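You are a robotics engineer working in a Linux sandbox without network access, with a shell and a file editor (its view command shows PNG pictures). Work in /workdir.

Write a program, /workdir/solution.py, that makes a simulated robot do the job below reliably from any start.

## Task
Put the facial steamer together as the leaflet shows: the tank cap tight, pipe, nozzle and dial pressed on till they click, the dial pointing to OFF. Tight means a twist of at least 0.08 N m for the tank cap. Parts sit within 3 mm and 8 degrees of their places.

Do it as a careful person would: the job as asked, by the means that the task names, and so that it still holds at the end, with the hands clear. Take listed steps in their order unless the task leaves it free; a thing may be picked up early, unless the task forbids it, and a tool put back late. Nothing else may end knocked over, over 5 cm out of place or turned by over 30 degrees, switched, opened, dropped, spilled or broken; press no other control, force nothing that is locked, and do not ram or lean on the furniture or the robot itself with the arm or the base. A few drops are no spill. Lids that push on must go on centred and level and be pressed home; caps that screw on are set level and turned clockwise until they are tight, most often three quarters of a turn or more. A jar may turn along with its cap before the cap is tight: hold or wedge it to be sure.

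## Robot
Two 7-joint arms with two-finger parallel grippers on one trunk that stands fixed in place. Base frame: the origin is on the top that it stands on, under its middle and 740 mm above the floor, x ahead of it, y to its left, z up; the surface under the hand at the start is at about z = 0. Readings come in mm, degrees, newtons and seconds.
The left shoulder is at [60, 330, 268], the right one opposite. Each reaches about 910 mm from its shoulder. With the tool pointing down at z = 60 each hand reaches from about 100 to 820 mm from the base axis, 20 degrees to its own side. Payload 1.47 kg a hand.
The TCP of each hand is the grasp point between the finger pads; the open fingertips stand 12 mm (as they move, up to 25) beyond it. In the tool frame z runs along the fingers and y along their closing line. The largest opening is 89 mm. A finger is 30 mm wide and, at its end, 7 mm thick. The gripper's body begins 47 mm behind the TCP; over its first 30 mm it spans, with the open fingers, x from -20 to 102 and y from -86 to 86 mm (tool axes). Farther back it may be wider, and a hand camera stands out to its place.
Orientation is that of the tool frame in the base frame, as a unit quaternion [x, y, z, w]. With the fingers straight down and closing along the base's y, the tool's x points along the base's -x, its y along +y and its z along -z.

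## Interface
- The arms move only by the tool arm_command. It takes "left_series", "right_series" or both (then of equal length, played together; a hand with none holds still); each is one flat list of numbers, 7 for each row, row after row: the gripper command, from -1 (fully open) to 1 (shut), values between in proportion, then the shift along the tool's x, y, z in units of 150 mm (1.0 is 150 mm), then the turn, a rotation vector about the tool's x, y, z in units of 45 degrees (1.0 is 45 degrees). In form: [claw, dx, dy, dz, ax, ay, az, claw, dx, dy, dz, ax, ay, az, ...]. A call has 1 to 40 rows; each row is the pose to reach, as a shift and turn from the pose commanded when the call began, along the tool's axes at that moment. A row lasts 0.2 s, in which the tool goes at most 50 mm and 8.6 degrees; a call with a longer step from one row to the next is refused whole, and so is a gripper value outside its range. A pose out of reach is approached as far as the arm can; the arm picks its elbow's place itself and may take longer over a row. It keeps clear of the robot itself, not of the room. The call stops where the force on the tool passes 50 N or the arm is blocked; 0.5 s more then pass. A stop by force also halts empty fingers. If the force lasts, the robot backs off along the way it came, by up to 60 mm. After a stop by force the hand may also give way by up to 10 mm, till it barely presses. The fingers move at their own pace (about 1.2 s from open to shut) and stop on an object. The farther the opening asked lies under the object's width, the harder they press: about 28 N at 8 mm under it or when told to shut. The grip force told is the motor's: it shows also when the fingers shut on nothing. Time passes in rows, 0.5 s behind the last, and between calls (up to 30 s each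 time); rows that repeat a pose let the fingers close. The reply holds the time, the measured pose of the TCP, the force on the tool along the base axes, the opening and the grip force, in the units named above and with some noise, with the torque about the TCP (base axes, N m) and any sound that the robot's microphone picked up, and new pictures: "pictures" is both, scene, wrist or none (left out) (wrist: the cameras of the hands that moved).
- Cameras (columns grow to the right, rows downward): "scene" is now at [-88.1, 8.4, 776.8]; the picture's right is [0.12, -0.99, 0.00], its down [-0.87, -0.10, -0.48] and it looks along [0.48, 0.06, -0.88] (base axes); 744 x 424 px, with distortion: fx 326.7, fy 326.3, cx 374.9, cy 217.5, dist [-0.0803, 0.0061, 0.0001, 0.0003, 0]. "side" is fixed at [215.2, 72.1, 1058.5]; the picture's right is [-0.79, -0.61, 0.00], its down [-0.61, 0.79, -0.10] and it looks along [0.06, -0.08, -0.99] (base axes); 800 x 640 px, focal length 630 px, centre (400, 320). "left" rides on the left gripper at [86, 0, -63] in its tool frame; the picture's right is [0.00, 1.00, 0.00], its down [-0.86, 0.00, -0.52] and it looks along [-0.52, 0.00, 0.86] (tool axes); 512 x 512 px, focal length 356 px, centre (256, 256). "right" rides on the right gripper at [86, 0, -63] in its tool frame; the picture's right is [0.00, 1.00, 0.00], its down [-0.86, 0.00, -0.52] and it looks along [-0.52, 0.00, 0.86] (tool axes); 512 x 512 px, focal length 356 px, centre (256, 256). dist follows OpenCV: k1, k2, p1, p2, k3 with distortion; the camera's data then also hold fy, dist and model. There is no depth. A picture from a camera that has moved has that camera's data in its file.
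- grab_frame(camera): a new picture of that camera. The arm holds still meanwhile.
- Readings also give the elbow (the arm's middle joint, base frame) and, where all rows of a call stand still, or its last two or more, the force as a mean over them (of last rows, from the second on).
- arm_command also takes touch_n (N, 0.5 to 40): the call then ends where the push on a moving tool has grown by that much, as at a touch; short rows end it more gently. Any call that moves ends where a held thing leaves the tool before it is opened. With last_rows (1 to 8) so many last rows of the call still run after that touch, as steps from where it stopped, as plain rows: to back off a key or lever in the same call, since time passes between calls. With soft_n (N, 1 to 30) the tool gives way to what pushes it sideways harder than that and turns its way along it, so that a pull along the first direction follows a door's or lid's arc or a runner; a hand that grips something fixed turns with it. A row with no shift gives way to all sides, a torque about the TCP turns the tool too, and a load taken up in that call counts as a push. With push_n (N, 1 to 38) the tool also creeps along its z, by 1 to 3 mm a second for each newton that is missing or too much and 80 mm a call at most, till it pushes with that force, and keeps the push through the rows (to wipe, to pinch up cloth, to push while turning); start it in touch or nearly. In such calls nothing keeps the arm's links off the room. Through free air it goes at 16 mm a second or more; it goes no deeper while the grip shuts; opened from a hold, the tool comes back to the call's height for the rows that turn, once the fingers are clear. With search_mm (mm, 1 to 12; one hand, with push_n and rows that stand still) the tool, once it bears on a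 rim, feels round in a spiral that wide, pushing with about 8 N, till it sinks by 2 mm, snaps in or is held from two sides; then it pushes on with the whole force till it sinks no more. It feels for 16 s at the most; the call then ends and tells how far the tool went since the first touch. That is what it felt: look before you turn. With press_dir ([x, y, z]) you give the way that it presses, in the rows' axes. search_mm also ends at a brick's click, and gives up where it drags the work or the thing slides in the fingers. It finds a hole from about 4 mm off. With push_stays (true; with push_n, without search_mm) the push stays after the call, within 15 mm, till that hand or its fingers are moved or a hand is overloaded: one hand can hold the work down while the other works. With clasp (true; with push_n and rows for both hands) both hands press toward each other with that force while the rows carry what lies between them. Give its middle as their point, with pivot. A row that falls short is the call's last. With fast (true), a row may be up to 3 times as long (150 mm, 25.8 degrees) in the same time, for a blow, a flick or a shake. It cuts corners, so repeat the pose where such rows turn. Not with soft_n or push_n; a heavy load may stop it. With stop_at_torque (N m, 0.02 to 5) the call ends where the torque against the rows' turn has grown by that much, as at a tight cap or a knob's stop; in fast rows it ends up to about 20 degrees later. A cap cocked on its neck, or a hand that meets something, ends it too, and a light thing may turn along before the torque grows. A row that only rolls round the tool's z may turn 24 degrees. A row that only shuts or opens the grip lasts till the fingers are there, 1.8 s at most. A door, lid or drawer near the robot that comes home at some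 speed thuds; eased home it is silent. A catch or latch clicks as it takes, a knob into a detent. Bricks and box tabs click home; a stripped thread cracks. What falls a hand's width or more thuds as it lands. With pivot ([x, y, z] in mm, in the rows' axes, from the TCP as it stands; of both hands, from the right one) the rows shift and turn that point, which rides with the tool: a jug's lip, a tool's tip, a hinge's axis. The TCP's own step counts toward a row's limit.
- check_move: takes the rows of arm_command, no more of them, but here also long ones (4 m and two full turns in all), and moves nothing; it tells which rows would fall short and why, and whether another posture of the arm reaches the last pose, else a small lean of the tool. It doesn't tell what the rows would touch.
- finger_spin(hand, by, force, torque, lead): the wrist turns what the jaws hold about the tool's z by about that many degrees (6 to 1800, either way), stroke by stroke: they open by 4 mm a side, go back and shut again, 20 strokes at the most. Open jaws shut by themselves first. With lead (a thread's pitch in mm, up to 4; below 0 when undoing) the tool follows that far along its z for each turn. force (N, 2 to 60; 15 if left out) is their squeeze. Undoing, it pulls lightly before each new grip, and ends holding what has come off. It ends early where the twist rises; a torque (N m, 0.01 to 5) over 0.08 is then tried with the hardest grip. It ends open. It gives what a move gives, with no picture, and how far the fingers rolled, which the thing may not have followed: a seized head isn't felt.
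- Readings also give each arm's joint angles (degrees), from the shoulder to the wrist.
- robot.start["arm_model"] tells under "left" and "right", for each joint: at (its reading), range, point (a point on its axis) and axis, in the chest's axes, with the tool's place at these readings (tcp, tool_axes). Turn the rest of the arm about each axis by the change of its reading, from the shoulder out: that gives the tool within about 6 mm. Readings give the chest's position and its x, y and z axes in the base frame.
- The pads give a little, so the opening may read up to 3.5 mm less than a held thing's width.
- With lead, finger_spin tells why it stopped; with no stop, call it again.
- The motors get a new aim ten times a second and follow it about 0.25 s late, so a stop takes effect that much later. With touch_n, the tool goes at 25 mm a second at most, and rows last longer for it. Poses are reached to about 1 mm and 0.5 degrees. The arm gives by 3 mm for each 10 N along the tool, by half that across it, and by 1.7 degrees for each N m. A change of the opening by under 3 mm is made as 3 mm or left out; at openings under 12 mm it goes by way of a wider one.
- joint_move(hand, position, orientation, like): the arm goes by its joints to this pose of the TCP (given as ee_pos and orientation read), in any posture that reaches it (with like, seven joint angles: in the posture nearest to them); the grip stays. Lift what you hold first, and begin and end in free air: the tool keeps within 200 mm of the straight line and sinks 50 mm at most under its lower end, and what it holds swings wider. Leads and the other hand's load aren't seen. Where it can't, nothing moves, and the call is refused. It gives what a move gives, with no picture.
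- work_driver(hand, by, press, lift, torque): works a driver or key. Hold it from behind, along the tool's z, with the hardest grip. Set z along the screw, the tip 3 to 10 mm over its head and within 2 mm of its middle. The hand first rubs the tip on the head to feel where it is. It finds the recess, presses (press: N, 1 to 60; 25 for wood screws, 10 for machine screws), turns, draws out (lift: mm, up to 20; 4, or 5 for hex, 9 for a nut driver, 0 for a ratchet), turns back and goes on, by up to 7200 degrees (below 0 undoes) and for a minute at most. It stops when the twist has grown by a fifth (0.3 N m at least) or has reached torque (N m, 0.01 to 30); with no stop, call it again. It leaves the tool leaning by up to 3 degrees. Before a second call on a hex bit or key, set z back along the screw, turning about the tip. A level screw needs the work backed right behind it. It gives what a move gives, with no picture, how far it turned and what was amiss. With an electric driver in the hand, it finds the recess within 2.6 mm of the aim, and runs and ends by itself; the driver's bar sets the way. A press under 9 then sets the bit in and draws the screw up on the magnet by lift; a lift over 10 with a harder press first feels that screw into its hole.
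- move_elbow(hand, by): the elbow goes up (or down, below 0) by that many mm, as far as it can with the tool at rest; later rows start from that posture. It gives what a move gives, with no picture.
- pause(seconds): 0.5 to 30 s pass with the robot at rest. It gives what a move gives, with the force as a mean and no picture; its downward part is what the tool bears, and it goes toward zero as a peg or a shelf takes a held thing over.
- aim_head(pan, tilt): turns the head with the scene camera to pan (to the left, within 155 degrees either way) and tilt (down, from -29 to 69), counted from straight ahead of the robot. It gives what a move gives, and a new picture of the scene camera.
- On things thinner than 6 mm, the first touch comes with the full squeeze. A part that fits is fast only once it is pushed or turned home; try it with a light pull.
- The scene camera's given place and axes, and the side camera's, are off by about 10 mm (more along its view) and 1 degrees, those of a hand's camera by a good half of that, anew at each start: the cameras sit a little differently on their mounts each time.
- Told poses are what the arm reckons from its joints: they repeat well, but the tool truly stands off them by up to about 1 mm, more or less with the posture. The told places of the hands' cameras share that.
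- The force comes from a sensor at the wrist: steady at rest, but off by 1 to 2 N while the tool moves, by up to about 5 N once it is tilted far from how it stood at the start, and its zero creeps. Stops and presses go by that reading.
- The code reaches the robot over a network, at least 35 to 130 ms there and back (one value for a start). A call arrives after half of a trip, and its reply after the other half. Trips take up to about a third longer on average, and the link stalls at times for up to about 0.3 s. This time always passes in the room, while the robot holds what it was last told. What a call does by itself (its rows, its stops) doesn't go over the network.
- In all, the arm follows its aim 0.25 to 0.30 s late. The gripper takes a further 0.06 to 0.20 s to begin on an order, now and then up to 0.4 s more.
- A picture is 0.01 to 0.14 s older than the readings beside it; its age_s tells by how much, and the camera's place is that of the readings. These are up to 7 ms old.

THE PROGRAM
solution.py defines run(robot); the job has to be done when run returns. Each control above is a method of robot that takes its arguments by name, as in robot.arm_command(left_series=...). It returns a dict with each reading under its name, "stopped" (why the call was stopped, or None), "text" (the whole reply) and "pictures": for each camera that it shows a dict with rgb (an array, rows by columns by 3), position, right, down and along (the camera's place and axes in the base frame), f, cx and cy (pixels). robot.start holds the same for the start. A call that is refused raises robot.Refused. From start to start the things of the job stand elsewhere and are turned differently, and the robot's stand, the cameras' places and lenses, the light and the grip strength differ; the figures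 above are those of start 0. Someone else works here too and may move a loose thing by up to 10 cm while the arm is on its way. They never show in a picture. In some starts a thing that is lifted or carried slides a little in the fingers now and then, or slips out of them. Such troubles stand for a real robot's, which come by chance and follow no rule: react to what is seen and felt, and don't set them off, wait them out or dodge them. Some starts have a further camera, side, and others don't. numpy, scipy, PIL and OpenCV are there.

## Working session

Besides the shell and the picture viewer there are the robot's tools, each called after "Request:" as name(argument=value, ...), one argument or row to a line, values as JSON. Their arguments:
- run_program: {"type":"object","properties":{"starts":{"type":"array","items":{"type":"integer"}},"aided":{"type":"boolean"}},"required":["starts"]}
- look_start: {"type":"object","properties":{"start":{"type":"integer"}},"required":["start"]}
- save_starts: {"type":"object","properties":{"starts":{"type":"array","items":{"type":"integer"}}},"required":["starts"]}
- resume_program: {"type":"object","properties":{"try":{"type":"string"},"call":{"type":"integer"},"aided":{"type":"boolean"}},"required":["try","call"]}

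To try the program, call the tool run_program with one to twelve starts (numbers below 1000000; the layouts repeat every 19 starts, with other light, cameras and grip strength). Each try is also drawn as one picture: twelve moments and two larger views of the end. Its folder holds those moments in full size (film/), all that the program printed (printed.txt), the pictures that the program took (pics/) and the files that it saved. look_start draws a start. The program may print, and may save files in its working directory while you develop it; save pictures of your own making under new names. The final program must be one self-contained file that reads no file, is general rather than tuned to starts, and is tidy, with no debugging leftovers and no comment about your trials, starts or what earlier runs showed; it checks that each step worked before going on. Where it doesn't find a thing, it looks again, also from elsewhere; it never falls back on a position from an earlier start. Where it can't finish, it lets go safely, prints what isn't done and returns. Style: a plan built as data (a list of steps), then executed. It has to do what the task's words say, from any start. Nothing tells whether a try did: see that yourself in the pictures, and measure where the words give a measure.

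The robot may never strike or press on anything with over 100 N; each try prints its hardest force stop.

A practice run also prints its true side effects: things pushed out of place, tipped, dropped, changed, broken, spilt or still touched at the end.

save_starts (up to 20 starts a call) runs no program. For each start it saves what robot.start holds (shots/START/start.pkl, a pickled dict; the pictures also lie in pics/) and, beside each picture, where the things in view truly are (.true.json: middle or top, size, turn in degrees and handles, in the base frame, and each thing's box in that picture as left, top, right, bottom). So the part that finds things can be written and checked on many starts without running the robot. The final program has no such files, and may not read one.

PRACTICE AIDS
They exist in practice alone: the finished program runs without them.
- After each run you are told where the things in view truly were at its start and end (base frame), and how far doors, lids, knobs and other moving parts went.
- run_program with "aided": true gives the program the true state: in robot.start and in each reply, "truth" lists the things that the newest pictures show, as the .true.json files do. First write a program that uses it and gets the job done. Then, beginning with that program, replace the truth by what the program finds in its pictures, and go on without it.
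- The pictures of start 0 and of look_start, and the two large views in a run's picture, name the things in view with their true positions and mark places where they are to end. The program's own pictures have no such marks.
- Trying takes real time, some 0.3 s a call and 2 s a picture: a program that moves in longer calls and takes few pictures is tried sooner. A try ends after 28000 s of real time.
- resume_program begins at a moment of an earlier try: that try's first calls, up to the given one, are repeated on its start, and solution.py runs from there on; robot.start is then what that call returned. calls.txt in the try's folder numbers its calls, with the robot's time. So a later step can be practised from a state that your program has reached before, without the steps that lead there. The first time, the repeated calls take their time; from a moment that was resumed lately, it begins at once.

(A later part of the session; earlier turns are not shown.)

```bash
cd /workdir && wc -l src/*.py && cat src/a_geom.py src/b_things.py src/d_hand.py
```

```text
  277 src/a_geom.py
  204 src/b_things.py
  315 src/c_vision.py
  224 src/d_hand.py
  162 src/e_bench.py
  268 src/f_find.py
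  238 src/g_take.py
  242 src/h_mount.py
   80 src/i_plan.py
 2010 total
"""Puts the facial steamer together as its leaflet shows.

The hand cameras find each thing by comparing its edges with a model of it, and touch tells when a part is home.
PLAN, at the end, lists the steps.
"""

import math
from dataclasses import dataclass
from functools import cache, cached_property
from itertools import compress, product

import cv2
import numpy as np
from scipy.ndimage import map_coordinates
from scipy.optimize import least_squares
from scipy.spatial.transform import Rotation


# ----------------------------------------------------------------------------
# Poses: 4 x 4 matrices, in mm and degrees
# ----------------------------------------------------------------------------

ORIGIN = np.eye(4)
UP = np.array([0.0, 0.0, 1.0])
LEVEL = np.array([1.0, 1.0, 0.0])


def pose(shift=(0, 0, 0), turn=(0, 0, 0)):
    """The pose with this shift and this rotation vector."""
    matrix = np.eye(4)
    matrix[:3, :3] = Rotation.from_rotvec(np.array(turn, float), degrees=True).as_matrix()
    matrix[:3, 3] = shift
    return matrix


def upright(x, y, z, yaw=0.0):
    return pose((x, y, z), (0, 0, yaw))


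def spun(yaw):
    return pose(turn=(0, 0, yaw))


def tipped(angle):
    return pose(turn=(0, angle, 0))


def inverse(matrix):
    return np.linalg.inv(matrix)


def apply(matrix, points):
    return np.asarray(points, float) @ matrix[:3, :3].T + matrix[:3, 3]


def shifted(matrix, shift):
    """The pose moved along the base axes."""
    return pose(shift) @ matrix


def raised(matrix, rise):
    return shifted(matrix, UP * rise)


def turn_of(matrix):
    return Rotation.from_matrix(matrix[:3, :3]).as_rotvec(degrees=True)


def bearing(vector):
    return math.degrees(math.atan2(vector[1], vector[0]))


def heading(angle):
    return np.array([math.cos(math.radians(angle)), math.sin(math.radians(angle)), 0.0])


def wrap(angle):
    return (angle + 180.0) % 360.0 - 180.0


def tilt_of(matrix):
    """How far the pose's z axis leans from straight up."""
    return math.degrees(math.acos(np.clip(matrix[2, 2], -1, 1)))


def stands(matrix):
    return tilt_of(matrix) < 20


def lies(matrix):
    return 20 <= tilt_of(matrix) < 160


def angle_between(a, b):
    return float(np.linalg.norm(turn_of(inverse(a) @ b)))


def span(a, b):
    """The level distance between two points."""
    return math.hypot(a[0] - b[0], a[1] - b[1])


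def gap(a, b):
    """The level distance between two poses."""
    return span(a[:, 3], b[:, 3])


def alike(a, b, shift, turn=360.0):
    return np.linalg.norm((a - b)[:3, 3]) < shift and angle_between(a, b) < turn


def distance(points, start, end):
    """How near the points come to a line between two ends."""
    line = np.subtract(end, start)
    share = np.clip((points - start) @ line / (line @ line), 0, 1)
    return float(np.linalg.norm(points - start - share[:, None] * line, axis=1).min())


def segment(start, end, spacing):
    """Evenly spread points between two points, with the direction at each."""
    length = np.linalg.norm(end - start)
    count = max(1, round(length / spacing))
    share = (np.arange(count)[:, None] + 0.5) / count
    return start + share * (end - start), np.tile((end - start) / length, (count, 1))


def circle(radius, height, spacing):
    """Evenly spread points round a level circle, with the direction at each."""
    angle = np.linspace(0, 2 * math.pi, max(12, round(2 * math.pi * radius / spacing)), endpoint=False)
    cos, sin = np.cos(angle), np.sin(angle)
    return np.c_[radius * cos, radius * sin, np.full(len(angle), height)], np.c_[-sin, cos, 0 * cos]


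def patch(centre, reach, step):
    """A grid of spots on the table round a point."""
    side = step * np.arange(-(reach // step), reach // step + 1)
    offsets = np.stack(np.meshgrid(side, side, 0.0), axis=-1).reshape(-1, 3)
    return offsets[np.linalg.norm(offsets, axis=1) <= reach] + (*centre[:2], 0)


# ----------------------------------------------------------------------------
# Solids. A model, or a scene, is a list of solids, each with its pose.
# ----------------------------------------------------------------------------

class Turned:
    """A solid of revolution about its z axis, from a list of (radius, height) corners.

    trust tells how well its edges in a picture agree with these measures; a smooth one shows only its silhouette.
    """

    def __init__(self, corners, tint, trust=1.0, smooth=False):
        self.corners, self.tint, self.trust, self.smooth = np.array(corners, float), tint, trust, smooth

    def hit(self, eye, rays):
        """For each ray, the depth of the first face that it meets."""
        (r0, z0), (r1, z1) = self.corners[:-1].T, self.corners[1:].T
        flat = z0 == z1
        rise = np.where(flat, 1.0, z1 - z0)
        slope = (r1 - r0) / rise
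        dx, dy, dz = (rays[:, [k]] for k in range(3))
        start, growth = r0 + slope * (eye[2] - z0), slope * dz
        a = dx * dx + dy * dy - growth * growth
        b = eye[0] * dx + eye[1] * dy - start * growth
        c = eye[0] ** 2 + eye[1] ** 2 - start * start
        with np.errstate(invalid="ignore", divide="ignore"):
            root = np.sqrt(b * b - a * c)
            depth = np.full(a.shape, np.inf)
            for t in ((-b - root) / a, (-b + root) / a):
                share = (eye[2] + t * dz - z0) / rise
                depth = np.where((share >= 0) & (share <= 1) & (t > 0) & (t < depth), t, depth)
            t = (z0 - eye[2]) / dz
            radius = np.hypot(eye[0] + t * dx, eye[1] + t * dy)
            on_ring = (radius >= np.minimum(r0, r1)) & (radius <= np.maximum(r0, r1)) & (t > 0)
        return np.where(flat, np.where(on_ring, t, np.inf), depth).min(axis=1)

    def lines(self, eye, spacing):
        """Points and directions along the rims and along the flanks as seen from the eye."""
        pieces = [circle(radius, height, spacing) for radius, height in self.corners if radius > 0]
        for (r0, z0), (r1, z1) in zip(self.corners, self.corners[1:]):
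            if z0 == z1:
                continue
            cosine = (r0 + (r1 - r0) / (z1 - z0) * (eye[2] - z0)) / max(math.hypot(*eye[:2]), 1e-6)
            if abs(cosine) < 1:
                for sign in (-1, 1):
                    out = heading(bearing(eye) + sign * math.degrees(math.acos(cosine)))
                    pieces.append(segment(out * r0 + UP * z0, out * r1 + UP * z1, spacing))
        return map(np.vstack, zip(*pieces))

    def skin(self, spacing):
        """Points spread over the faces."""
        profile = [segment(a, b, spacing)[0] for a, b in zip(self.corners, self.corners[1:])]
        return np.vstack([circle(*corner, spacing)[0] for corner in np.vstack([self.corners, *profile])])


class Box:
    """A block between two opposite corners."""
    smooth = False

    def __init__(self, low, high, tint="", trust=0.0):
        self.low, self.high = np.minimum(low, high).astype(float), np.maximum(low, high).astype(float)
        self.tint, self.trust = tint, trust

    def hit(self, eye, rays):
        with np.errstate(invalid="ignore", divide="ignore"):
            t0, t1 = (self.low - eye) / rays, (self.high - eye) / rays
        near, far = np.minimum(t0, t1).max(axis=1), np.maximum(t0, t1).min(axis=1)
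        return np.where((near <= far) & (near > 0), near, np.inf)

    def lines(self, eye, spacing):
        corners = [np.where(np.array([k & 1, k & 2, k & 4]) > 0, self.high, self.low) for k in range(8)]
        pieces = [segment(corners[k], corners[k | bit], spacing)
                  for k in range(8) for bit in (1, 2, 4) if not k & bit]
        return map(np.vstack, zip(*pieces))

    def skin(self, spacing):
        axes = [np.linspace(a, b, math.ceil((b - a) / spacing) + 1) for a, b in zip(self.low, self.high)]
        points = np.stack(np.meshgrid(*axes), axis=-1).reshape(-1, 3)
        return points[((points == self.low) | (points == self.high)).any(axis=1)]

    def contains(self, points):
        return self.outside(points) < 0

    def outside(self, points):
        """How far each point is beyond the face that it is farthest beyond; below zero inside."""
        return np.maximum(self.low - points, points - self.high).max(axis=1)


def turned(corners, tint, place=ORIGIN, **looks):
    return [(Turned(corners, tint, **looks), place)]


def block(low, high, **looks):
    return [(Box(low, high, **looks), ORIGIN)]


def placed(model, where):
    return [(solid, where @ place) for solid, place in model]


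def skin_of(model, spacing):
    return np.vstack([apply(place, solid.skin(spacing)) for solid, place in model])


def cast(scene, eye, rays):
    """For each ray, the depth and the tint of what it meets first in the scene."""
    depth, tint = np.full(len(rays), np.inf), np.full(len(rays), "", dtype="U8")
    for solid, where in scene:
        back = inverse(where)
        found = solid.hit(apply(back, eye), rays @ back[:3, :3].T)
        nearer = found < depth
        depth[nearer], tint[nearer] = found[nearer], solid.tint
    return depth, tint


class Relief:
    """The heights of a scene, to tell how much room a hand has on its way down."""
    CELL, MARGINS, SKY = 2.0, 6, 1e5
    CORNER, CELLS = np.array([-200.0, -900.0]), np.array([500, 900])

    def __init__(self, scene):
        heights = np.zeros(self.CELLS, np.float32)
        for solid, where in scene:
            covered = self.cells(apply(where, solid.skin(10)))
            window = np.mgrid[tuple(map(slice, covered.min(axis=0) - 1, covered.max(axis=0) + 2))].reshape(2, -1)
            eye = np.r_[where[:2, 3], self.SKY]
            rays = np.c_[(self.CORNER + self.CELL * window.T - eye[:2]) / self.SKY, -np.ones(window.shape[1])]
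            np.maximum.at(heights, tuple(window), self.SKY - cast([(solid, where)], eye, rays)[0])
        self.widened = [cv2.dilate(heights, cv2.getStructuringElement(cv2.MORPH_ELLIPSE, (2 * k + 3,) * 2))
                        for k in range(self.MARGINS)]

    def cells(self, points):
        return np.clip(np.round((points[:, :2] - self.CORNER) / self.CELL), 1, self.CELLS - 2).astype(int)

    def room(self, points):
        """How far the points could stray sideways and still be above everything."""
        cells = tuple(self.cells(points).T)
        return self.CELL * sum((points[:, 2] > heights[cells] + 1).all() for heights in self.widened)


# ----------------------------------------------------------------------------
# The things of the job. Each has its origin under its middle, on its own axis.
# ----------------------------------------------------------------------------

@dataclass(frozen=True, eq=False)
class Thing:
    name: str
    model: list
    radius: float           # of the circle round its footprint
    height: float
    period: float = 0.0     # the turn after which it looks the same; 0 for a round thing
    grain: float = 1.5      # how finely a picture has to be scanned for it
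    width: float = 0.0      # between the fingers
    flank: tuple = ()       # the heights between which it is that wide
    grip: float = 0.0       # the height of the fingertips on it when it is set on
    yaws: tuple = tuple(range(0, 360, 15))  # of the hand on it
    hollow: float = 0.0     # the opening with which the fingertips press on its top
    falls: tuple = ((90, 0), (180, 0))      # tilt and roll of the ways it can rest after a fall, on its side first

    @cached_property
    def skin(self):
        return skin_of(self.model, 3.0)

    @property
    def tints(self):
        return {solid.tint for solid, _ in self.model}

    @property
    def middle(self):
        return UP * self.height / 2

    def top(self, where):
        return apply(where, self.skin)[:, 2].max()

    def resting(self, tilt=0.0, roll=0.0):
        """Its pose on a floor at height zero, with its middle over the origin."""
        rest = tipped(tilt) @ pose(-self.middle, (0, 0, roll))
        return raised(rest, -apply(rest, self.skin)[:, 2].min())


def ring(outer, inner, low, high, tint, at, bevel=2.0):
    return turned([(outer, low), (outer, high), (inner + bevel, high), (inner, high - bevel), (inner, low)],
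                  tint, pose(at))


def peg(radius, height, tint):
    return turned([(0, 0), (radius - 1, 0), (radius, 1), (radius, height - 1), (radius - 1, height), (0, height)], tint)


TRAY_FLOOR = 4.0
DECK = 45.0
WELL, SOCKET, SHAFT = (-42, 22, 0), (44, 22, 0), (0, -37, 0)

TRAY = Thing("tray", block((-119, -89, 2), (119, 89, 13), tint="grey", trust=0.2), 150, 14, period=180, grain=8)
TRAY_SOLIDS = block((-120, -90, 0), (120, 90, TRAY_FLOOR)) + [wall for side in (-1, 1) for wall in (
    block((-120, side * 85, 0), (120, side * 90, 14)) + block((side * 115, -90, 0), (side * 120, 90, 14)))]
BODY = Thing("body",
             block((-85, -62.5, 0), (85, 62.5, DECK), tint="white", trust=0.1)
             + ring(31.5, 26.4, DECK, 63, "pink", WELL)
             + ring(11.5, 8.3, DECK, 53, "dark", WELL, bevel=1.5)
             + ring(21, 15.3, DECK, 62, "pink", SOCKET)
             + turned([(3, DECK), (3, 56), (0, 56)], "white", pose(SHAFT), trust=0.3),
             106, 63, period=360, grain=3)
LEAFLET = Thing("leaflet", placed(block((-210, 0, 0), (210, 2, 297), tint="white", trust=0.1),
                                  pose((0, -92, 0), (-27, 0, 0))), 230, 265, period=360, grain=10)
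FILTER = Thing("filter", peg(8, 30, "dark"), 8, 30, width=16, flank=(2, 28), grip=19.5, falls=((90, 0),))
TANK = Thing("tank",
             turned([(12, 0), (26, 0), (26, 76), (14, 85), (14, 96.8), (13, 98), (0, 98)], "blue"),
             26, 98, grain=2, width=52, flank=(5, 72), grip=50, falls=((90, 0),))
CAP = Thing("cap",
            turned([(0, 14), (14.5, 14), (14.5, 0), (18, 0), (18, 16), (17, 17), (0, 17)], "white"),
            18, 17, width=36, flank=(1, 16), grip=5.5)
PIPE = Thing("pipe",
             turned([(10, 0), (15, 0), (15, 99), (14, 100), (11.5, 100), (10, 98.5), (10, 0)], "white")
             + turned([(15, 82), (20, 82), (20, 86), (15, 86)], "pink"),
             20, 100, grain=2, width=30, flank=(5, 78), grip=87, hollow=14, falls=((86.5, 0), (180, 0)))
BASKET = Thing("basket",
               turned([(0, 0), (8.8, 0), (9.8, 1), (9.8, 18.2), (14.5, 18.2), (14.5, 28), (7.6, 28), (6, 26.4), (6, 3),
                       (0, 3)], "green"),
               14.5, 28, width=29, flank=(18, 28), grip=19.5, falls=((75, 0), (180, 0)))
WICK = Thing("wick", peg(5.8, 37, "yellow"), 6, 37, width=12, flank=(2, 35), grip=26.5, falls=((90, 0),))
NOZZLE = Thing("nozzle",
               turned([(15.3, 0), (20, 0), (20, 50.3), (18.5, 56.5), (14.1, 62), (7.5, 65.5), (0, 66.5)], "pink",
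                      smooth=True)
               + turned([(10.9, 0), (14.6, 34.8), (0, 34.8)], "pink", pose((0, 0, 47.5), (68, 0, 0))),
< truncated lines 376-392 >
    mouth: float            # the height at which it begins to enter
    onto: tuple = ()        # the parts that it goes on, in or over
    push: float = 8.0       # the push with which it is set on
    clicks: bool = False
    aimed: bool = False     # whether it has to point the way that the body does
    leans: tuple = LEANS    # those that the hand may have when it sets the part on
    wrist: float = 0.0      # the angle that the wrist had best have then

    def pose(self, foot=None):
        return upright(*self.spot[:2], self.foot if foot is None else foot)


SEATS = {
    FILTER: Seat(WELL, 45, 53, push=14),
    TANK: Seat(WELL, 45, 63, (FILTER,)),
    CAP: Seat(WELL, 130, 143, (TANK,), leans=(0,), wrist=STROKE),
    PIPE: Seat(SOCKET, 45, 62, clicks=True),
    BASKET: Seat(SOCKET, 127, 145, (PIPE,)),
    WICK: Seat(SOCKET, 130, 155, (PIPE, BASKET)),
    NOZZLE: Seat(SOCKET, 131, 145, (PIPE, BASKET, WICK), clicks=True, aimed=True),
    DIAL: Seat(SHAFT, 45, 54, clicks=True, aimed=True),
}


# ----------------------------------------------------------------------------
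# The gripper, in the tool frame, and its poses on a part, in the part's frame.
# A hand that leans by more than zero has its camera on the upper side.
# ----------------------------------------------------------------------------

FULL_OPENING = 88.8
FINGER_ROOM = 13.0          # how much wider than a part the fingers open to take it
RELEASE = 9.0               # and to let it go
SQUEEZE = 10.0              # how much narrower than a part they are told to shut
PAD_HALF_WIDTH, PAD_LENGTH = 15.0, 30.0
HAND_BODY = (block((-27, -52, -44), (27, 52, -80))
             + block((-38, -54, -80), (38, 54, -200))
             + block((-56, -18, -82), (-38, 18, -118))
             + block((-50, -50, -200), (50, 50, -295))
             + block((70, -24, -56), (108, 24, -100))
             + block((38, -15, -95), (100, 15, -130)))


def fingertip(opening):
    """How far the fingertips stand beyond the TCP."""
    return float(np.interp(opening, (0, 12, 24, 36, 52, 70, 89), (24.4, 25.3, 25.2, 24.6, 22.7, 18.5, 12.3)))


def lowest_fingertip(tool, opening):
    """The height of the fingertips' lower end with the tool at this pose."""
    return apply(tool, [(side * PAD_HALF_WIDTH, 0, fingertip(opening)) for side in (-1, 1)])[:, 2].min()


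def fingers(opening):
    tip, inner, half = fingertip(opening), opening / 2, PAD_HALF_WIDTH
    return [box for side in (-1, 1) for box in (
        block((-half, side * inner, tip), (half, side * (inner + 7), tip - 12))
        + block((-half, side * inner, tip - 12), (half, side * (inner + 13), tip - 55))
        + block((-11, side * (inner + 5), tip - 30), (11, side * (inner + 30), tip - 55))
        + block((-11, side * inner, tip - 55), (11, side * (0.7 * inner + 54), tip - 100)))]


@cache
def hand_skin(opening):
    return np.vstack([skin_of(fingers(opening), 4.0), skin_of(HAND_BODY, 9.0)])


def touching(height, yaw, lean, opening, aside):
    """The lower end of the fingertips at this height, and this far to the side of the part's axis."""
    side = 1 if lean >= 0 else -1
    return (spun(yaw) @ pose((side * aside, 0, height)) @ tipped(180 + lean)
            @ pose((side * PAD_HALF_WIDTH, 0, -fingertip(opening))))


def gripping(part, yaw, lean):
    """The grip with which a part is set on. The more the hand leans, the nearer its axis is to the pads' corner."""
    aside = min(PAD_HALF_WIDTH, 3 / max(abs(math.tan(math.radians(lean))), 0.01))
    return touching(part.grip, yaw, lean, part.width, aside)


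def pressing(part, yaw, lean):
    """The fingertips on the middle of a part's top."""
    return touching(part.height, yaw, lean, part.hollow, 1.5 if lean else PAD_HALF_WIDTH)


def fits(part, grip):
    """Whether no more of a part than its flank is in the hand's way."""
    skin = apply(inverse(grip), part.skin)
    return not any(box.contains(skin).any() for box, _ in fingers(part.width + 2) + HAND_BODY)


def purchase(part, grip):
    """The length of a part's flank that lies between the pads."""
    tip = fingertip(part.width)
    pads = Box((-PAD_HALF_WIDTH, -1, tip), (PAD_HALF_WIDTH, 1, tip - PAD_LENGTH))
    return int(pads.contains(apply(inverse(grip), UP * np.arange(*part.flank)[:, None])).sum())


def off_floor(grip, opening, rest, clearance):
    """The grip, drawn back so far that the fingertips clear the floor on which the part has this rest."""
    return inverse(rest) @ raised(rest @ grip, max(clearance - lowest_fingertip(rest @ grip, opening), 0))


# ----------------------------------------------------------------------------
# A hand
# ----------------------------------------------------------------------------

class Trouble(Exception):
    """Something went otherwise than planned."""


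POINTING_DOWN = tipped(180)
CAMERA = np.array([86.0, 0.0, -63.0])   # roughly, in the tool frame; enough to aim it
SHOULDER_HEIGHT, WRIST_LENGTH, WRIST_OFFSET = 268.0, 247.0, 76.0
WRIST_LIMIT = 165.0
ROW_SHIFT, ROW_TURN = 40.0, 8.0
GIVE_DOWN, GIVE_ASIDE, BEND = 0.5, 0.3, 0.22  # mm for each newton: along a push, across it, and outward under it


def yaw_of(tool):
    return bearing(tool[:, 1]) - 90.0


@dataclass(eq=False)
class Load:
    """A part in the fingers."""
    part: Thing
    pose: np.ndarray    # in the tool frame
    width: float
    rest: np.ndarray    # how it would be put down


class Hand:
    def __init__(self, robot, side):
        self.robot, self.side = robot, side
        self.outward = 1 if side == "left" else -1
        self.base = np.array([60.0, 330.0 * self.outward, 0.0])
        self.mount = None       # the camera's pose on the wrist
        self.white = 1.0        # the camera's colour cast
        self.calibrated = False
        self.load = None
        self.clicked = False    # whether a click was heard since it last took something
        self.read(robot.start)
        self.aim, self.opening = self.tool, self.width  # as last commanded

    def read(self, reply):
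        side = self.side
        turn = Rotation.from_quat(reply[f"{side}_orientation"]).as_rotvec(degrees=True)
        self.tool = pose(reply[f"{side}_ee_pos"], turn)
        self.elbow = np.array(reply[f"{side}_elbow"], float)
        self.force = np.array(reply.get(f"{side}_mean force", reply[f"{side}_force"]), float)
        self.torque = np.array(reply[f"{side}_ft_torque"], float)
        self.width = reply[f"{side}_width"]
        self.last_joint = reply[f"{side}_joint angles"][-1] * self.outward
        self.stopped = reply.get("stopped")
        self.clicked |= any(line.startswith("heard") and ("snap" in line or "click" in line)
                            for line in reply.get("text", "").splitlines())

    # The shape of the arm

    def polar(self, tool):
        """A pose as bearing and distance from the arm's base, height, wrist angle and lean."""
        offset = tool[:3, 3] - self.base
        lean = turn_of(inverse(spun(yaw_of(tool)) @ POINTING_DOWN) @ tool)
        return np.array([bearing(offset), math.hypot(*offset[:2]), offset[2], self.wrist_angle(tool), *lean])

    def from_polar(self, angle, radius, height, wrist=0.0, *lean):
        spot = self.base + heading(angle) * radius + UP * height
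        return upright(*spot, angle + 180 + wrist) @ POINTING_DOWN @ pose(turn=lean or (0, 0, 0))

    def wrist_angle(self, tool):
        """Zero with the camera on the side away from the arm's base, in the middle of the wrist's range."""
        return wrap(yaw_of(tool) - bearing(tool[:3, 3] - self.base) - 180)

    def facing(self, where):
        """How a thing is turned, counted from the line from the arm's base to it."""
        return bearing(where[:, 0]) - bearing(where[:3, 3] - self.base)

    def stretch(self, tool):
        """How far the wrist is from the shoulder at this pose."""
        x, y, z = apply(inverse(tool), self.base + UP * SHOULDER_HEIGHT)
        return math.hypot(math.hypot(x, y) - WRIST_OFFSET, z + WRIST_LENGTH)

    def limbs(self):
        """The arm as lines, each with the radius that it fills round it."""
        shoulder = self.base + UP * SHOULDER_HEIGHT
        camera, wrist = apply(self.tool, [CAMERA, (0, 0, -WRIST_LENGTH)])
        return [(self.base, shoulder, 70), (shoulder, self.elbow, 80), (self.elbow, wrist, 80),
                (wrist, self.tool[:3, 3], 70), (wrist, camera, 50)]

    def route(self, start, goal, rows=1):
        """Poses on an arc round the arm's base, along which the wrist stays within its range."""
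        first = self.polar(start)
        if start is self.aim:
            first[3] = self.last_joint + wrap(first[3] - self.last_joint)
        change = self.polar(goal) - first
        if abs(wrap(change[3])) < 10:
            change[3] = wrap(change[3])
        length = math.hypot(math.radians(change[0]) * (first[1] + max(change[1], 0)), *change[1:3])
        angle = abs(change[0] + change[3]) + np.linalg.norm(change[4:])
        count = math.ceil(max(length / ROW_SHIFT, angle / ROW_TURN, 1) / rows)
        return [self.from_polar(*(first + change * (k + 1) / count)) for k in range(count)]

    def overlooking(self, point, height, wrist):
        """The pose at this height from which the camera sees a point, clear of the fingers and what they hold."""
        yaw = bearing(point - self.base) + 180 + wrist
        back = (height - CAMERA[2] - point[2]) * (0.2 if self.load else 0.55) - CAMERA[0]
        return upright(*(point - heading(yaw) * back)[:2], height, yaw) @ POINTING_DOWN

    def hang(self):
        """How far the hand or its load may reach below the TCP."""
        if self.load is None:
            return 35.0
        return max(35.0, np.linalg.norm(apply(self.load.pose, self.load.part.skin), axis=1).max())

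    def carried(self):
        """The pose of its load."""
        return self.tool @ self.load.pose

    # Moves

    def series(self, poses):
        """Rows through these poses. Their turn runs on past half a circle, without a jump."""
        claw, turn, rows = np.clip(1 - 2 * self.opening / FULL_OPENING, -1, 1), np.zeros(3), []
        for step in (inverse(self.aim) @ where for where in poses):
            least = turn_of(step)
            axis = least / (np.linalg.norm(least) + 1e-9)
            turn = least + 360 * round((turn - least) @ axis / 360) * axis
            rows += [claw, *step[:3, 3] / 150, *turn / 45]
        return {f"{self.side}_series": [float(value) for value in rows]}

    def path(self, stops, rows=1):
        """Poses along the routes from stop to stop, so many rows apart."""
        return [where for start, goal in zip((self.aim, *stops), stops) for where in self.route(start, goal, rows)]

    def reaches(self, path):
        try:
            return "fall short" not in self.robot.check_move(**self.series(path))["text"]
        except self.robot.Refused:
            return False

    def play(self, poses, **options):
        """Runs rows through these poses, and keeps track of the commanded pose, which the robot does not tell."""
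        reply = self.robot.arm_command(**self.series(poses), **options)
        self.read(reply)
        goal = poses[-1]
        if "push_n" in options:
            self.aim = raised(goal, self.tool[2, 3] - GIVE_DOWN * self.force[2] - goal[2, 3])
        elif goal is not self.aim:
            on_goal = alike(goal, self.tool, 1.5, 1.5) and not self.stopped
            self.aim = shifted(goal, 0.3 * (self.tool - goal)[:3, 3]) if on_goal else self.tool
        if self.load and abs(self.width - self.load.width) > 4:
            name, self.load = self.load.part.name, None
            raise Trouble(f"the {name} left the fingers")
        return reply

    def rest(self, seconds):
        """Waits in free air, and takes the pose that the hand then has for the commanded one."""
        self.read(self.robot.pause(seconds=seconds))
        self.aim = self.tool

    def weigh(self):
        """The upward force on the hand at rest."""
        self.play([self.aim] * 3)
        return self.force[2]

    def move(self, goal, within=3.0):
        for _ in range(3):
            poses = self.route(self.aim, goal) + [goal]
            for first in range(0, len(poses), 20):
                self.play(poses[first:first + 20])
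                if self.stopped:
                    raise Trouble(f"the {self.side} hand was stopped on its way")
            if alike(goal, self.tool, within, 1.5):
                return
        if not alike(goal, self.tool, max(within, 3), 2):
            raise Trouble(f"the {self.side} hand fell short")

    def rise(self, height):
        if self.tool[2, 3] < height - 3:
            self.move(raised(self.tool, height - self.tool[2, 3]), within=12)

    def feel(self, drop, force=4.0, shift=1.5):
        """Goes straight down by at most drop, or up if that is below 0; tells whether a touch ended it."""
        count = int(np.clip(math.ceil(abs(drop) / shift), 1, 40))
        self.play([raised(self.aim, -drop * (k + 1) / count) for k in range(count)], touch_n=force)
        return bool(self.stopped)

    def lower(self, goal, within=3.0):
        """Lines up over a goal, and comes down on it so gently that a thing in the way is felt."""
        drop = max(self.aim[2, 3] - goal[2, 3], 0)
        if not alike(raised(goal, drop), self.tool, 0.7, 0.7):
            self.move(raised(goal, drop))
        if self.feel(self.aim[2, 3] - goal[2, 3], force=7, shift=5) and self.tool[2, 3] > goal[2, 3] + 2:
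            raise Trouble(f"the {self.side} hand met something on its way down")
        if not alike(goal, self.tool, within, 1.5):
            self.move(goal, within)

    def set_opening(self, opening):
        self.opening = opening
        self.play([self.aim] * 3)

    def let_go(self):
        self.load = None
        self.set_opening(min(self.width + RELEASE, FULL_OPENING))

    def push(self, force, line=None):
        """Presses straight down. The arm bends outward under the load; given a pose, it is kept over that."""
        aside = np.zeros(3)
        if line is not None and self.force[2] > 3:
            outward = heading(bearing(self.tool[:3, 3] - self.base))
            aside = (line - self.tool)[:3, 3] + GIVE_ASIDE * self.force - BEND * (force - self.force[2]) * outward
        poses = [shifted(self.aim, aside * LEVEL * min((k + 1) / 3, 1)) for k in range(7)]
        self.play(poses, push_n=force, press_dir=[float(value) for value in -UP @ self.aim[:3, :3]])

    def look(self):
        picture = self.play([self.aim], pictures="wrist")["pictures"][self.side]
        self.wrist = told_camera(picture)
        self.wrist[:3, 3] = self.tool[:3, 3]
        if self.mount is None:
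            self.mount = inverse(self.wrist) @ told_camera(picture)
        own = placed(fingers(self.width), self.tool)
        if self.load:
            own += placed(self.load.part.model, self.carried())
        return View(picture, self.wrist @ self.mount, self.white, own)
```

```bash
cd /workdir && cat src/h_mount.py src/i_plan.py
```

```text
# ----------------------------------------------------------------------------
# Setting a part on and pressing it home
# ----------------------------------------------------------------------------

HOVER = 14.0
FEEL_RADII = (0, 0.4, 0.7, 0.9, 1.1, 1.3, 1.5, 1.7, 1.9)
PRESSES = (6, 13, 20, 26, 32, 38)
AIM_TOLERANCE = 8.0


def see_held(bench, view):
    """Brings the pose of the part in the fingers up to date: it may have slid down between the pads."""
    hand, scene = bench.hand, bench.scene()
    part, where = hand.load.part, hand.carried()
    slides = np.arange(0, 15, 0.75)
    support = [Match(view, part.model, raised(where, -slide), scene, 2.0).support() for slide in slides]
    if max(support) > max(SURE, max(support[:3]) + 0.1):
        where = raised(where, -slides[np.argmax(support)])
    marked = read_mark(view, where) if part is DIAL else None
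    hand.load.pose = inverse(hand.tool) @ (where if marked is None else marked)


def see_seat(bench, view, part):
    """The pose of a part's seat, moved to where the parts that it goes on are seen."""
    seat = SEATS[part]
    if seat.onto:
        found = refine([view], bench.assembly(seat.onto), bench.body, bench.scene(), (1, 1, 0, 0, 0, 0), 3)
        if best([found], SURE, 0.3) and gap(found.pose, bench.body) < 3:
            return found.pose @ seat.pose()
    return bench.body @ seat.pose()


def bring(bench, part):
    """Carries the held part to a little over its seat, in line with it."""
    hand, seat = bench.hand, SEATS[part]
    hover = max(seat.mouth, bench.top(seat.onto)) - seat.foot + HOVER
    for _ in range(4):
        goal = seat_approach(bench, part).cheapest(seated(bench, part, inverse(hand.load.pose)))
        if goal is None:
            raise Trouble(f"the hand cannot set the {part.name} on its seat")
        spin = inverse(bench.body @ seat.pose()) @ goal @ hand.load.pose
        bench.fly(goal)
        if see_body(bench, hand.look()):
            hand.lower(raised(bench.body @ seat.pose() @ spin @ inverse(hand.load.pose), hover))
            view = hand.look()
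            see_held(bench, view)
            if see_body(bench, view):
                hand.move(raised(see_seat(bench, view, part) @ spin @ inverse(hand.load.pose), hover - 5), within=1)
                return
    raise Trouble("the body does not stay where it is")


def foot_height(hand):
    return hand.carried()[2, 3]


def insert(bench, part):
    """Lowers the held part into its seat; where it meets the rim, it is lifted and tried a little to the side."""
    hand, seat, start = bench.hand, SEATS[part], bench.hand.aim
    for k, radius in enumerate(FEEL_RADII):
        if radius:
            hand.move(shifted(start, heading(137.5 * k) * radius + UP * (hand.tool[2, 3] + 3 - start[2, 3])))
        hand.feel(foot_height(hand) - seat.foot + 2, force=3)
        line = hand.tool
        hand.push(6, line)
        if foot_height(hand) < seat.mouth - 0.5:
            hand.push(seat.push, line)
        if foot_height(hand) < seat.mouth - 1.2:
            return
    raise Trouble(f"the {part.name} does not enter its seat")


def leave(bench, part):
    """Lets go of a part on its seat, and lifts the fingers over its top."""
    hand, seat = bench.hand, SEATS[part]
    bench.mounted[part] = seat.pose(max(foot_height(hand), seat.foot))
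    hand.let_go()
    hand.move(raised(hand.tool, part.height - part.grip + 18))


def set_on(bench, part):
    """Takes a part and leaves it on its seat, unless it stands there already."""
    if part not in bench.mounted:
        take(bench, part)
        bring(bench, part)
        insert(bench, part)
        if part is CAP:
            turn_stroke(bench)
        leave(bench, part)


def see_aim(bench, part):
    """How far a mounted part is turned from the way that the body points; None if no view shows it."""
    for wrist in (bench.hand.wrist_angle(bench.hand.tool), 0, 90, -90):
        top = apply(bench.body @ bench.mounted[part], UP * part.height)
        view = bench.overlook(top, min(top[2] + 80, LOOKOUT), wrist)
        if view and see_body(bench, view):
            found = best([refine([view], part.model, bench.body @ bench.mounted[part], bench.scene(),
                                 (1, 1, 1, 3, 3, 15 if part.period else 0))], SURE, 0.6)
            where = found and (read_mark(view, found.pose) if part is DIAL else found.pose)
            if where is not None:
                return wrap(bearing(where[:, 0]) - bearing(bench.body[:, 0]))
    return None


def check_aim(bench, part):
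    """Looks whether a mounted part points the right way. One that does not and is not yet fast is loose again."""
    fast = part in bench.home or bench.hand.clicked
    off = see_aim(bench, part)
    if off is None and not fast:
        del bench.mounted[part]
        raise Trouble(f"the {part.name} is not to be seen on its seat")
    if off is not None and abs(off) > (AIM_TOLERANCE if fast else 0.6 * AIM_TOLERANCE):
        if not fast:
            bench.loose[part] = bench.body @ bench.mounted.pop(part) @ spun(off)
        raise Trouble(f"the {part.name} is turned {abs(off):.0f} degrees from where it should point")


def press_home(bench, part):
    """Feels with the fingertips how high a mounted part stands, and presses it down until it is home."""
    hand, seat = bench.hand, SEATS[part]
    see_body(bench, hand.look())
    tools = [bench.body @ raised(bench.mounted[part], 2) @ pressing(part, yaw, lean)
             for yaw in range(0, 360, 15) for lean in LEANS]
    line = Approach(bench, hand_skin(part.hollow), hand.wrist_angle(hand.tool)).cheapest(
        [(angle_between(tool, hand.tool) / 40, tool) for tool in tools])
    if line is None:
        raise Trouble(f"the hand cannot press on the {part.name}")
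    level = line[2, 3] - 2 - (bench.mounted[part][2, 3] - seat.foot)
    hand.opening = part.hollow
    if gap(line, hand.tool) > 25 or angle_between(line, hand.tool) > 12:
        bench.fly(line)
    hand.set_opening(part.hollow)
    hand.lower(raised(line, 8), within=1)
    if not hand.feel(hand.aim[2, 3] - level + 4):
        del bench.mounted[part]
        raise Trouble(f"the {part.name} is not on its seat")
    for force in PRESSES:
        hand.push(force, line)
        proud = hand.tool[2, 3] - level
        if proud < 1.5 and (hand.clicked or not seat.clicks):
            bench.mounted[part] = seat.pose()
            bench.home.add(part)
            hand.move(raised(hand.tool, 20))
            return
    bench.mounted[part] = seat.pose(seat.foot + max(proud, 0))
    if part is not CAP and not hand.clicked:
        bench.loose[part] = bench.body @ bench.mounted.pop(part)
    raise Trouble(f"the {part.name} does not go home")


# ----------------------------------------------------------------------------
# The tank's cap
# ----------------------------------------------------------------------------

PITCH = 3.0
SCREW_PUSH = 8.0
WEDGE_MOMENT = 0.6  # N m; tips the tank against its well so that it cannot turn along
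TIGHT = 0.16        # N m; twice what is asked, as the wrist's reading is noisy


def twist_clockwise(hand, angle, step=20.0):
    count = math.ceil(angle / step)
    poses = [hand.aim @ spun(angle * (k + 1) / count) for k in range(count)]
    hand.play(poses + poses[-1:] * 2, push_n=SCREW_PUSH)


def turn_stroke(bench):
    """Turns the held cap as far as the wrist goes; tells whether it went down its thread all the way."""
    hand = bench.hand
    angle, before = max(hand.wrist_angle(hand.tool) + STROKE, 20), hand.tool[2, 3]
    while angle > 40 and not (bench.leeway(hand.aim @ spun(angle)) > 0
                              and hand.reaches([hand.aim @ spun(angle * k / 6) for k in range(1, 7)])):
        angle -= 20
    twist_clockwise(hand, angle)
    return before - hand.tool[2, 3] > 0.6 * PITCH * angle / 360


def regrip_cap(bench, wrist):
    """Takes the mounted cap anew, with the wrist turned back; returns the force and torque read before it pushes."""
    hand = bench.hand
    see_body(bench, hand.look())
    cap = bench.body @ bench.mounted[CAP]
    approach = Approach(bench, hand_skin(CAP.width + FINGER_ROOM), wrist, (CAP, TANK))
    goal = approach.cheapest([(0, cap @ gripping(CAP, yaw, 0)) for yaw in CAP.yaws])
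    if goal is None:
        raise Trouble("the hand cannot take the cap")
    hand.opening = CAP.width + FINGER_ROOM
    if gap(goal, hand.tool) > 25:
        bench.fly(goal)
    hand.lower(goal, within=1)
    hand.set_opening(CAP.width - SQUEEZE)
    if abs(hand.width - CAP.width) > 3:
        hand.let_go()
        del bench.mounted[CAP]
        raise Trouble("the cap is not on the tank")
    hand.load = Load(CAP, inverse(hand.tool) @ cap, hand.width, ORIGIN)
    zero = hand.force, hand.torque
    hand.push(SCREW_PUSH)
    return zero


def screw_down(bench, _):
    """Turns the cap, stroke by stroke, until it sinks no more."""
    for _ in range(6):
        if bench.mounted[CAP][2, 3] < SEATS[CAP].foot + 0.3:
            return
        regrip_cap(bench, STROKE)
        sank = turn_stroke(bench)
        leave(bench, CAP)
        if not sank:
            return


def tighten(bench, _):
    """Wedges the tank in its well by tipping it, and turns the cap until the twist is enough."""
    hand = bench.hand
    force, torque = regrip_cap(bench, 90)
    foot = apply(bench.body, SEATS[TANK].pose()[:3, 3])
    axis = heading(bearing(bench.body[:3, 3] - foot) + 90)

    def wedged(angle):
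        return pose(foot, axis * angle) @ pose(-foot) @ hand.aim

    def moment():
        return -(hand.torque - torque + np.cross(hand.tool[:3, 3] - foot, hand.force - force) / 1000) @ axis

    tip = 0
    while tip < 10 and moment() < WEDGE_MOMENT:
        hand.play([wedged(1)] * 4, push_n=SCREW_PUSH)
        tip += 1
    twist = turned = 0
    while twist < TIGHT and turned < 170:
        angle = 9 if twist < 0.09 else 4
        twist_clockwise(hand, angle, 5)
        twist, turned = -(hand.torque - torque) @ hand.tool[:3, 2], turned + angle
    hand.play([wedged(-tip * (k + 1) / 4) for k in range(4)])
    leave(bench, CAP)
    if twist < TIGHT:
        raise Trouble("the cap is not yet tight")


# ----------------------------------------------------------------------------
# The plan
# ----------------------------------------------------------------------------

@dataclass(frozen=True)
class Step:
    aim: str
    part: Thing
    actions: tuple      # each is called with the bench and the part, and raises Trouble if it did not work


PLAN = [
    Step("find the body", BODY, (find_body,)),
    Step("find the parts", TRAY, (find_parts,)),
    Step("make room before the dial", BODY, (make_room,)),
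    Step("put the filter in its seat", FILTER, (set_on, press_home)),
    Step("put the tank over the filter", TANK, (set_on, press_home)),
    Step("screw the cap tight", CAP, (set_on, screw_down, tighten, press_home)),
    Step("click the pipe into its socket", PIPE, (set_on, press_home)),
    Step("put the basket in the pipe", BASKET, (set_on, press_home)),
    Step("put the wick in the basket", WICK, (set_on, press_home)),
    Step("click the nozzle onto the pipe", NOZZLE, (set_on, check_aim, press_home)),
    Step("click the dial on", DIAL, (set_on, check_aim, press_home)),
    Step("see that the dial points to OFF", DIAL, (check_aim,)),
    Step("take the hands away", BODY, (park_both,)),
]
ATTEMPTS = 5


def back_off(bench, _):
    """After trouble: takes the hand up, waits for anything that fell to come to rest, and puts its load down."""
    hand = bench.hand
    if hand.load and hand.load.part in bench.mounted:
        hand.let_go()
    hand.rise(bench.above(hand.tool)[2, 3])
    hand.rest(3)
    if hand.load:
        put_down(bench)


def let_go_safely(bench, _):
    """Lowers a load for which no place was found until it touches what is under it, and leaves it there."""
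    if bench.hand.load:
        bench.hand.feel(bench.hand.tool[2, 3], force=3)
        bench.hand.let_go()


def attempt(bench, step):
    """Runs a step's actions in turn; tells whether they all worked."""
    try:
        for action in step.actions:
            action(bench, step.part)
    except (Trouble, bench.robot.Refused) as trouble:
        print(f"Trying to {step.aim}: {trouble}.")
        return False
    return True


BACK_OFF = Step("back off", BODY, (back_off,))
GIVE_UP = Step("let go and stand clear", BODY, (let_go_safely, park_both))


def carry_out(bench, step):
    for _ in range(ATTEMPTS):
        if attempt(bench, step):
            return True
        attempt(bench, BACK_OFF)
    return False


def run(robot):
    bench = Bench(robot)
    for number, step in enumerate(PLAN):
        if not carry_out(bench, step):
            attempt(bench, GIVE_UP)
            print("Not done: " + "; ".join(left.aim for left in PLAN[number:]) + ".")
            return
    print("The steamer is put together.")
```

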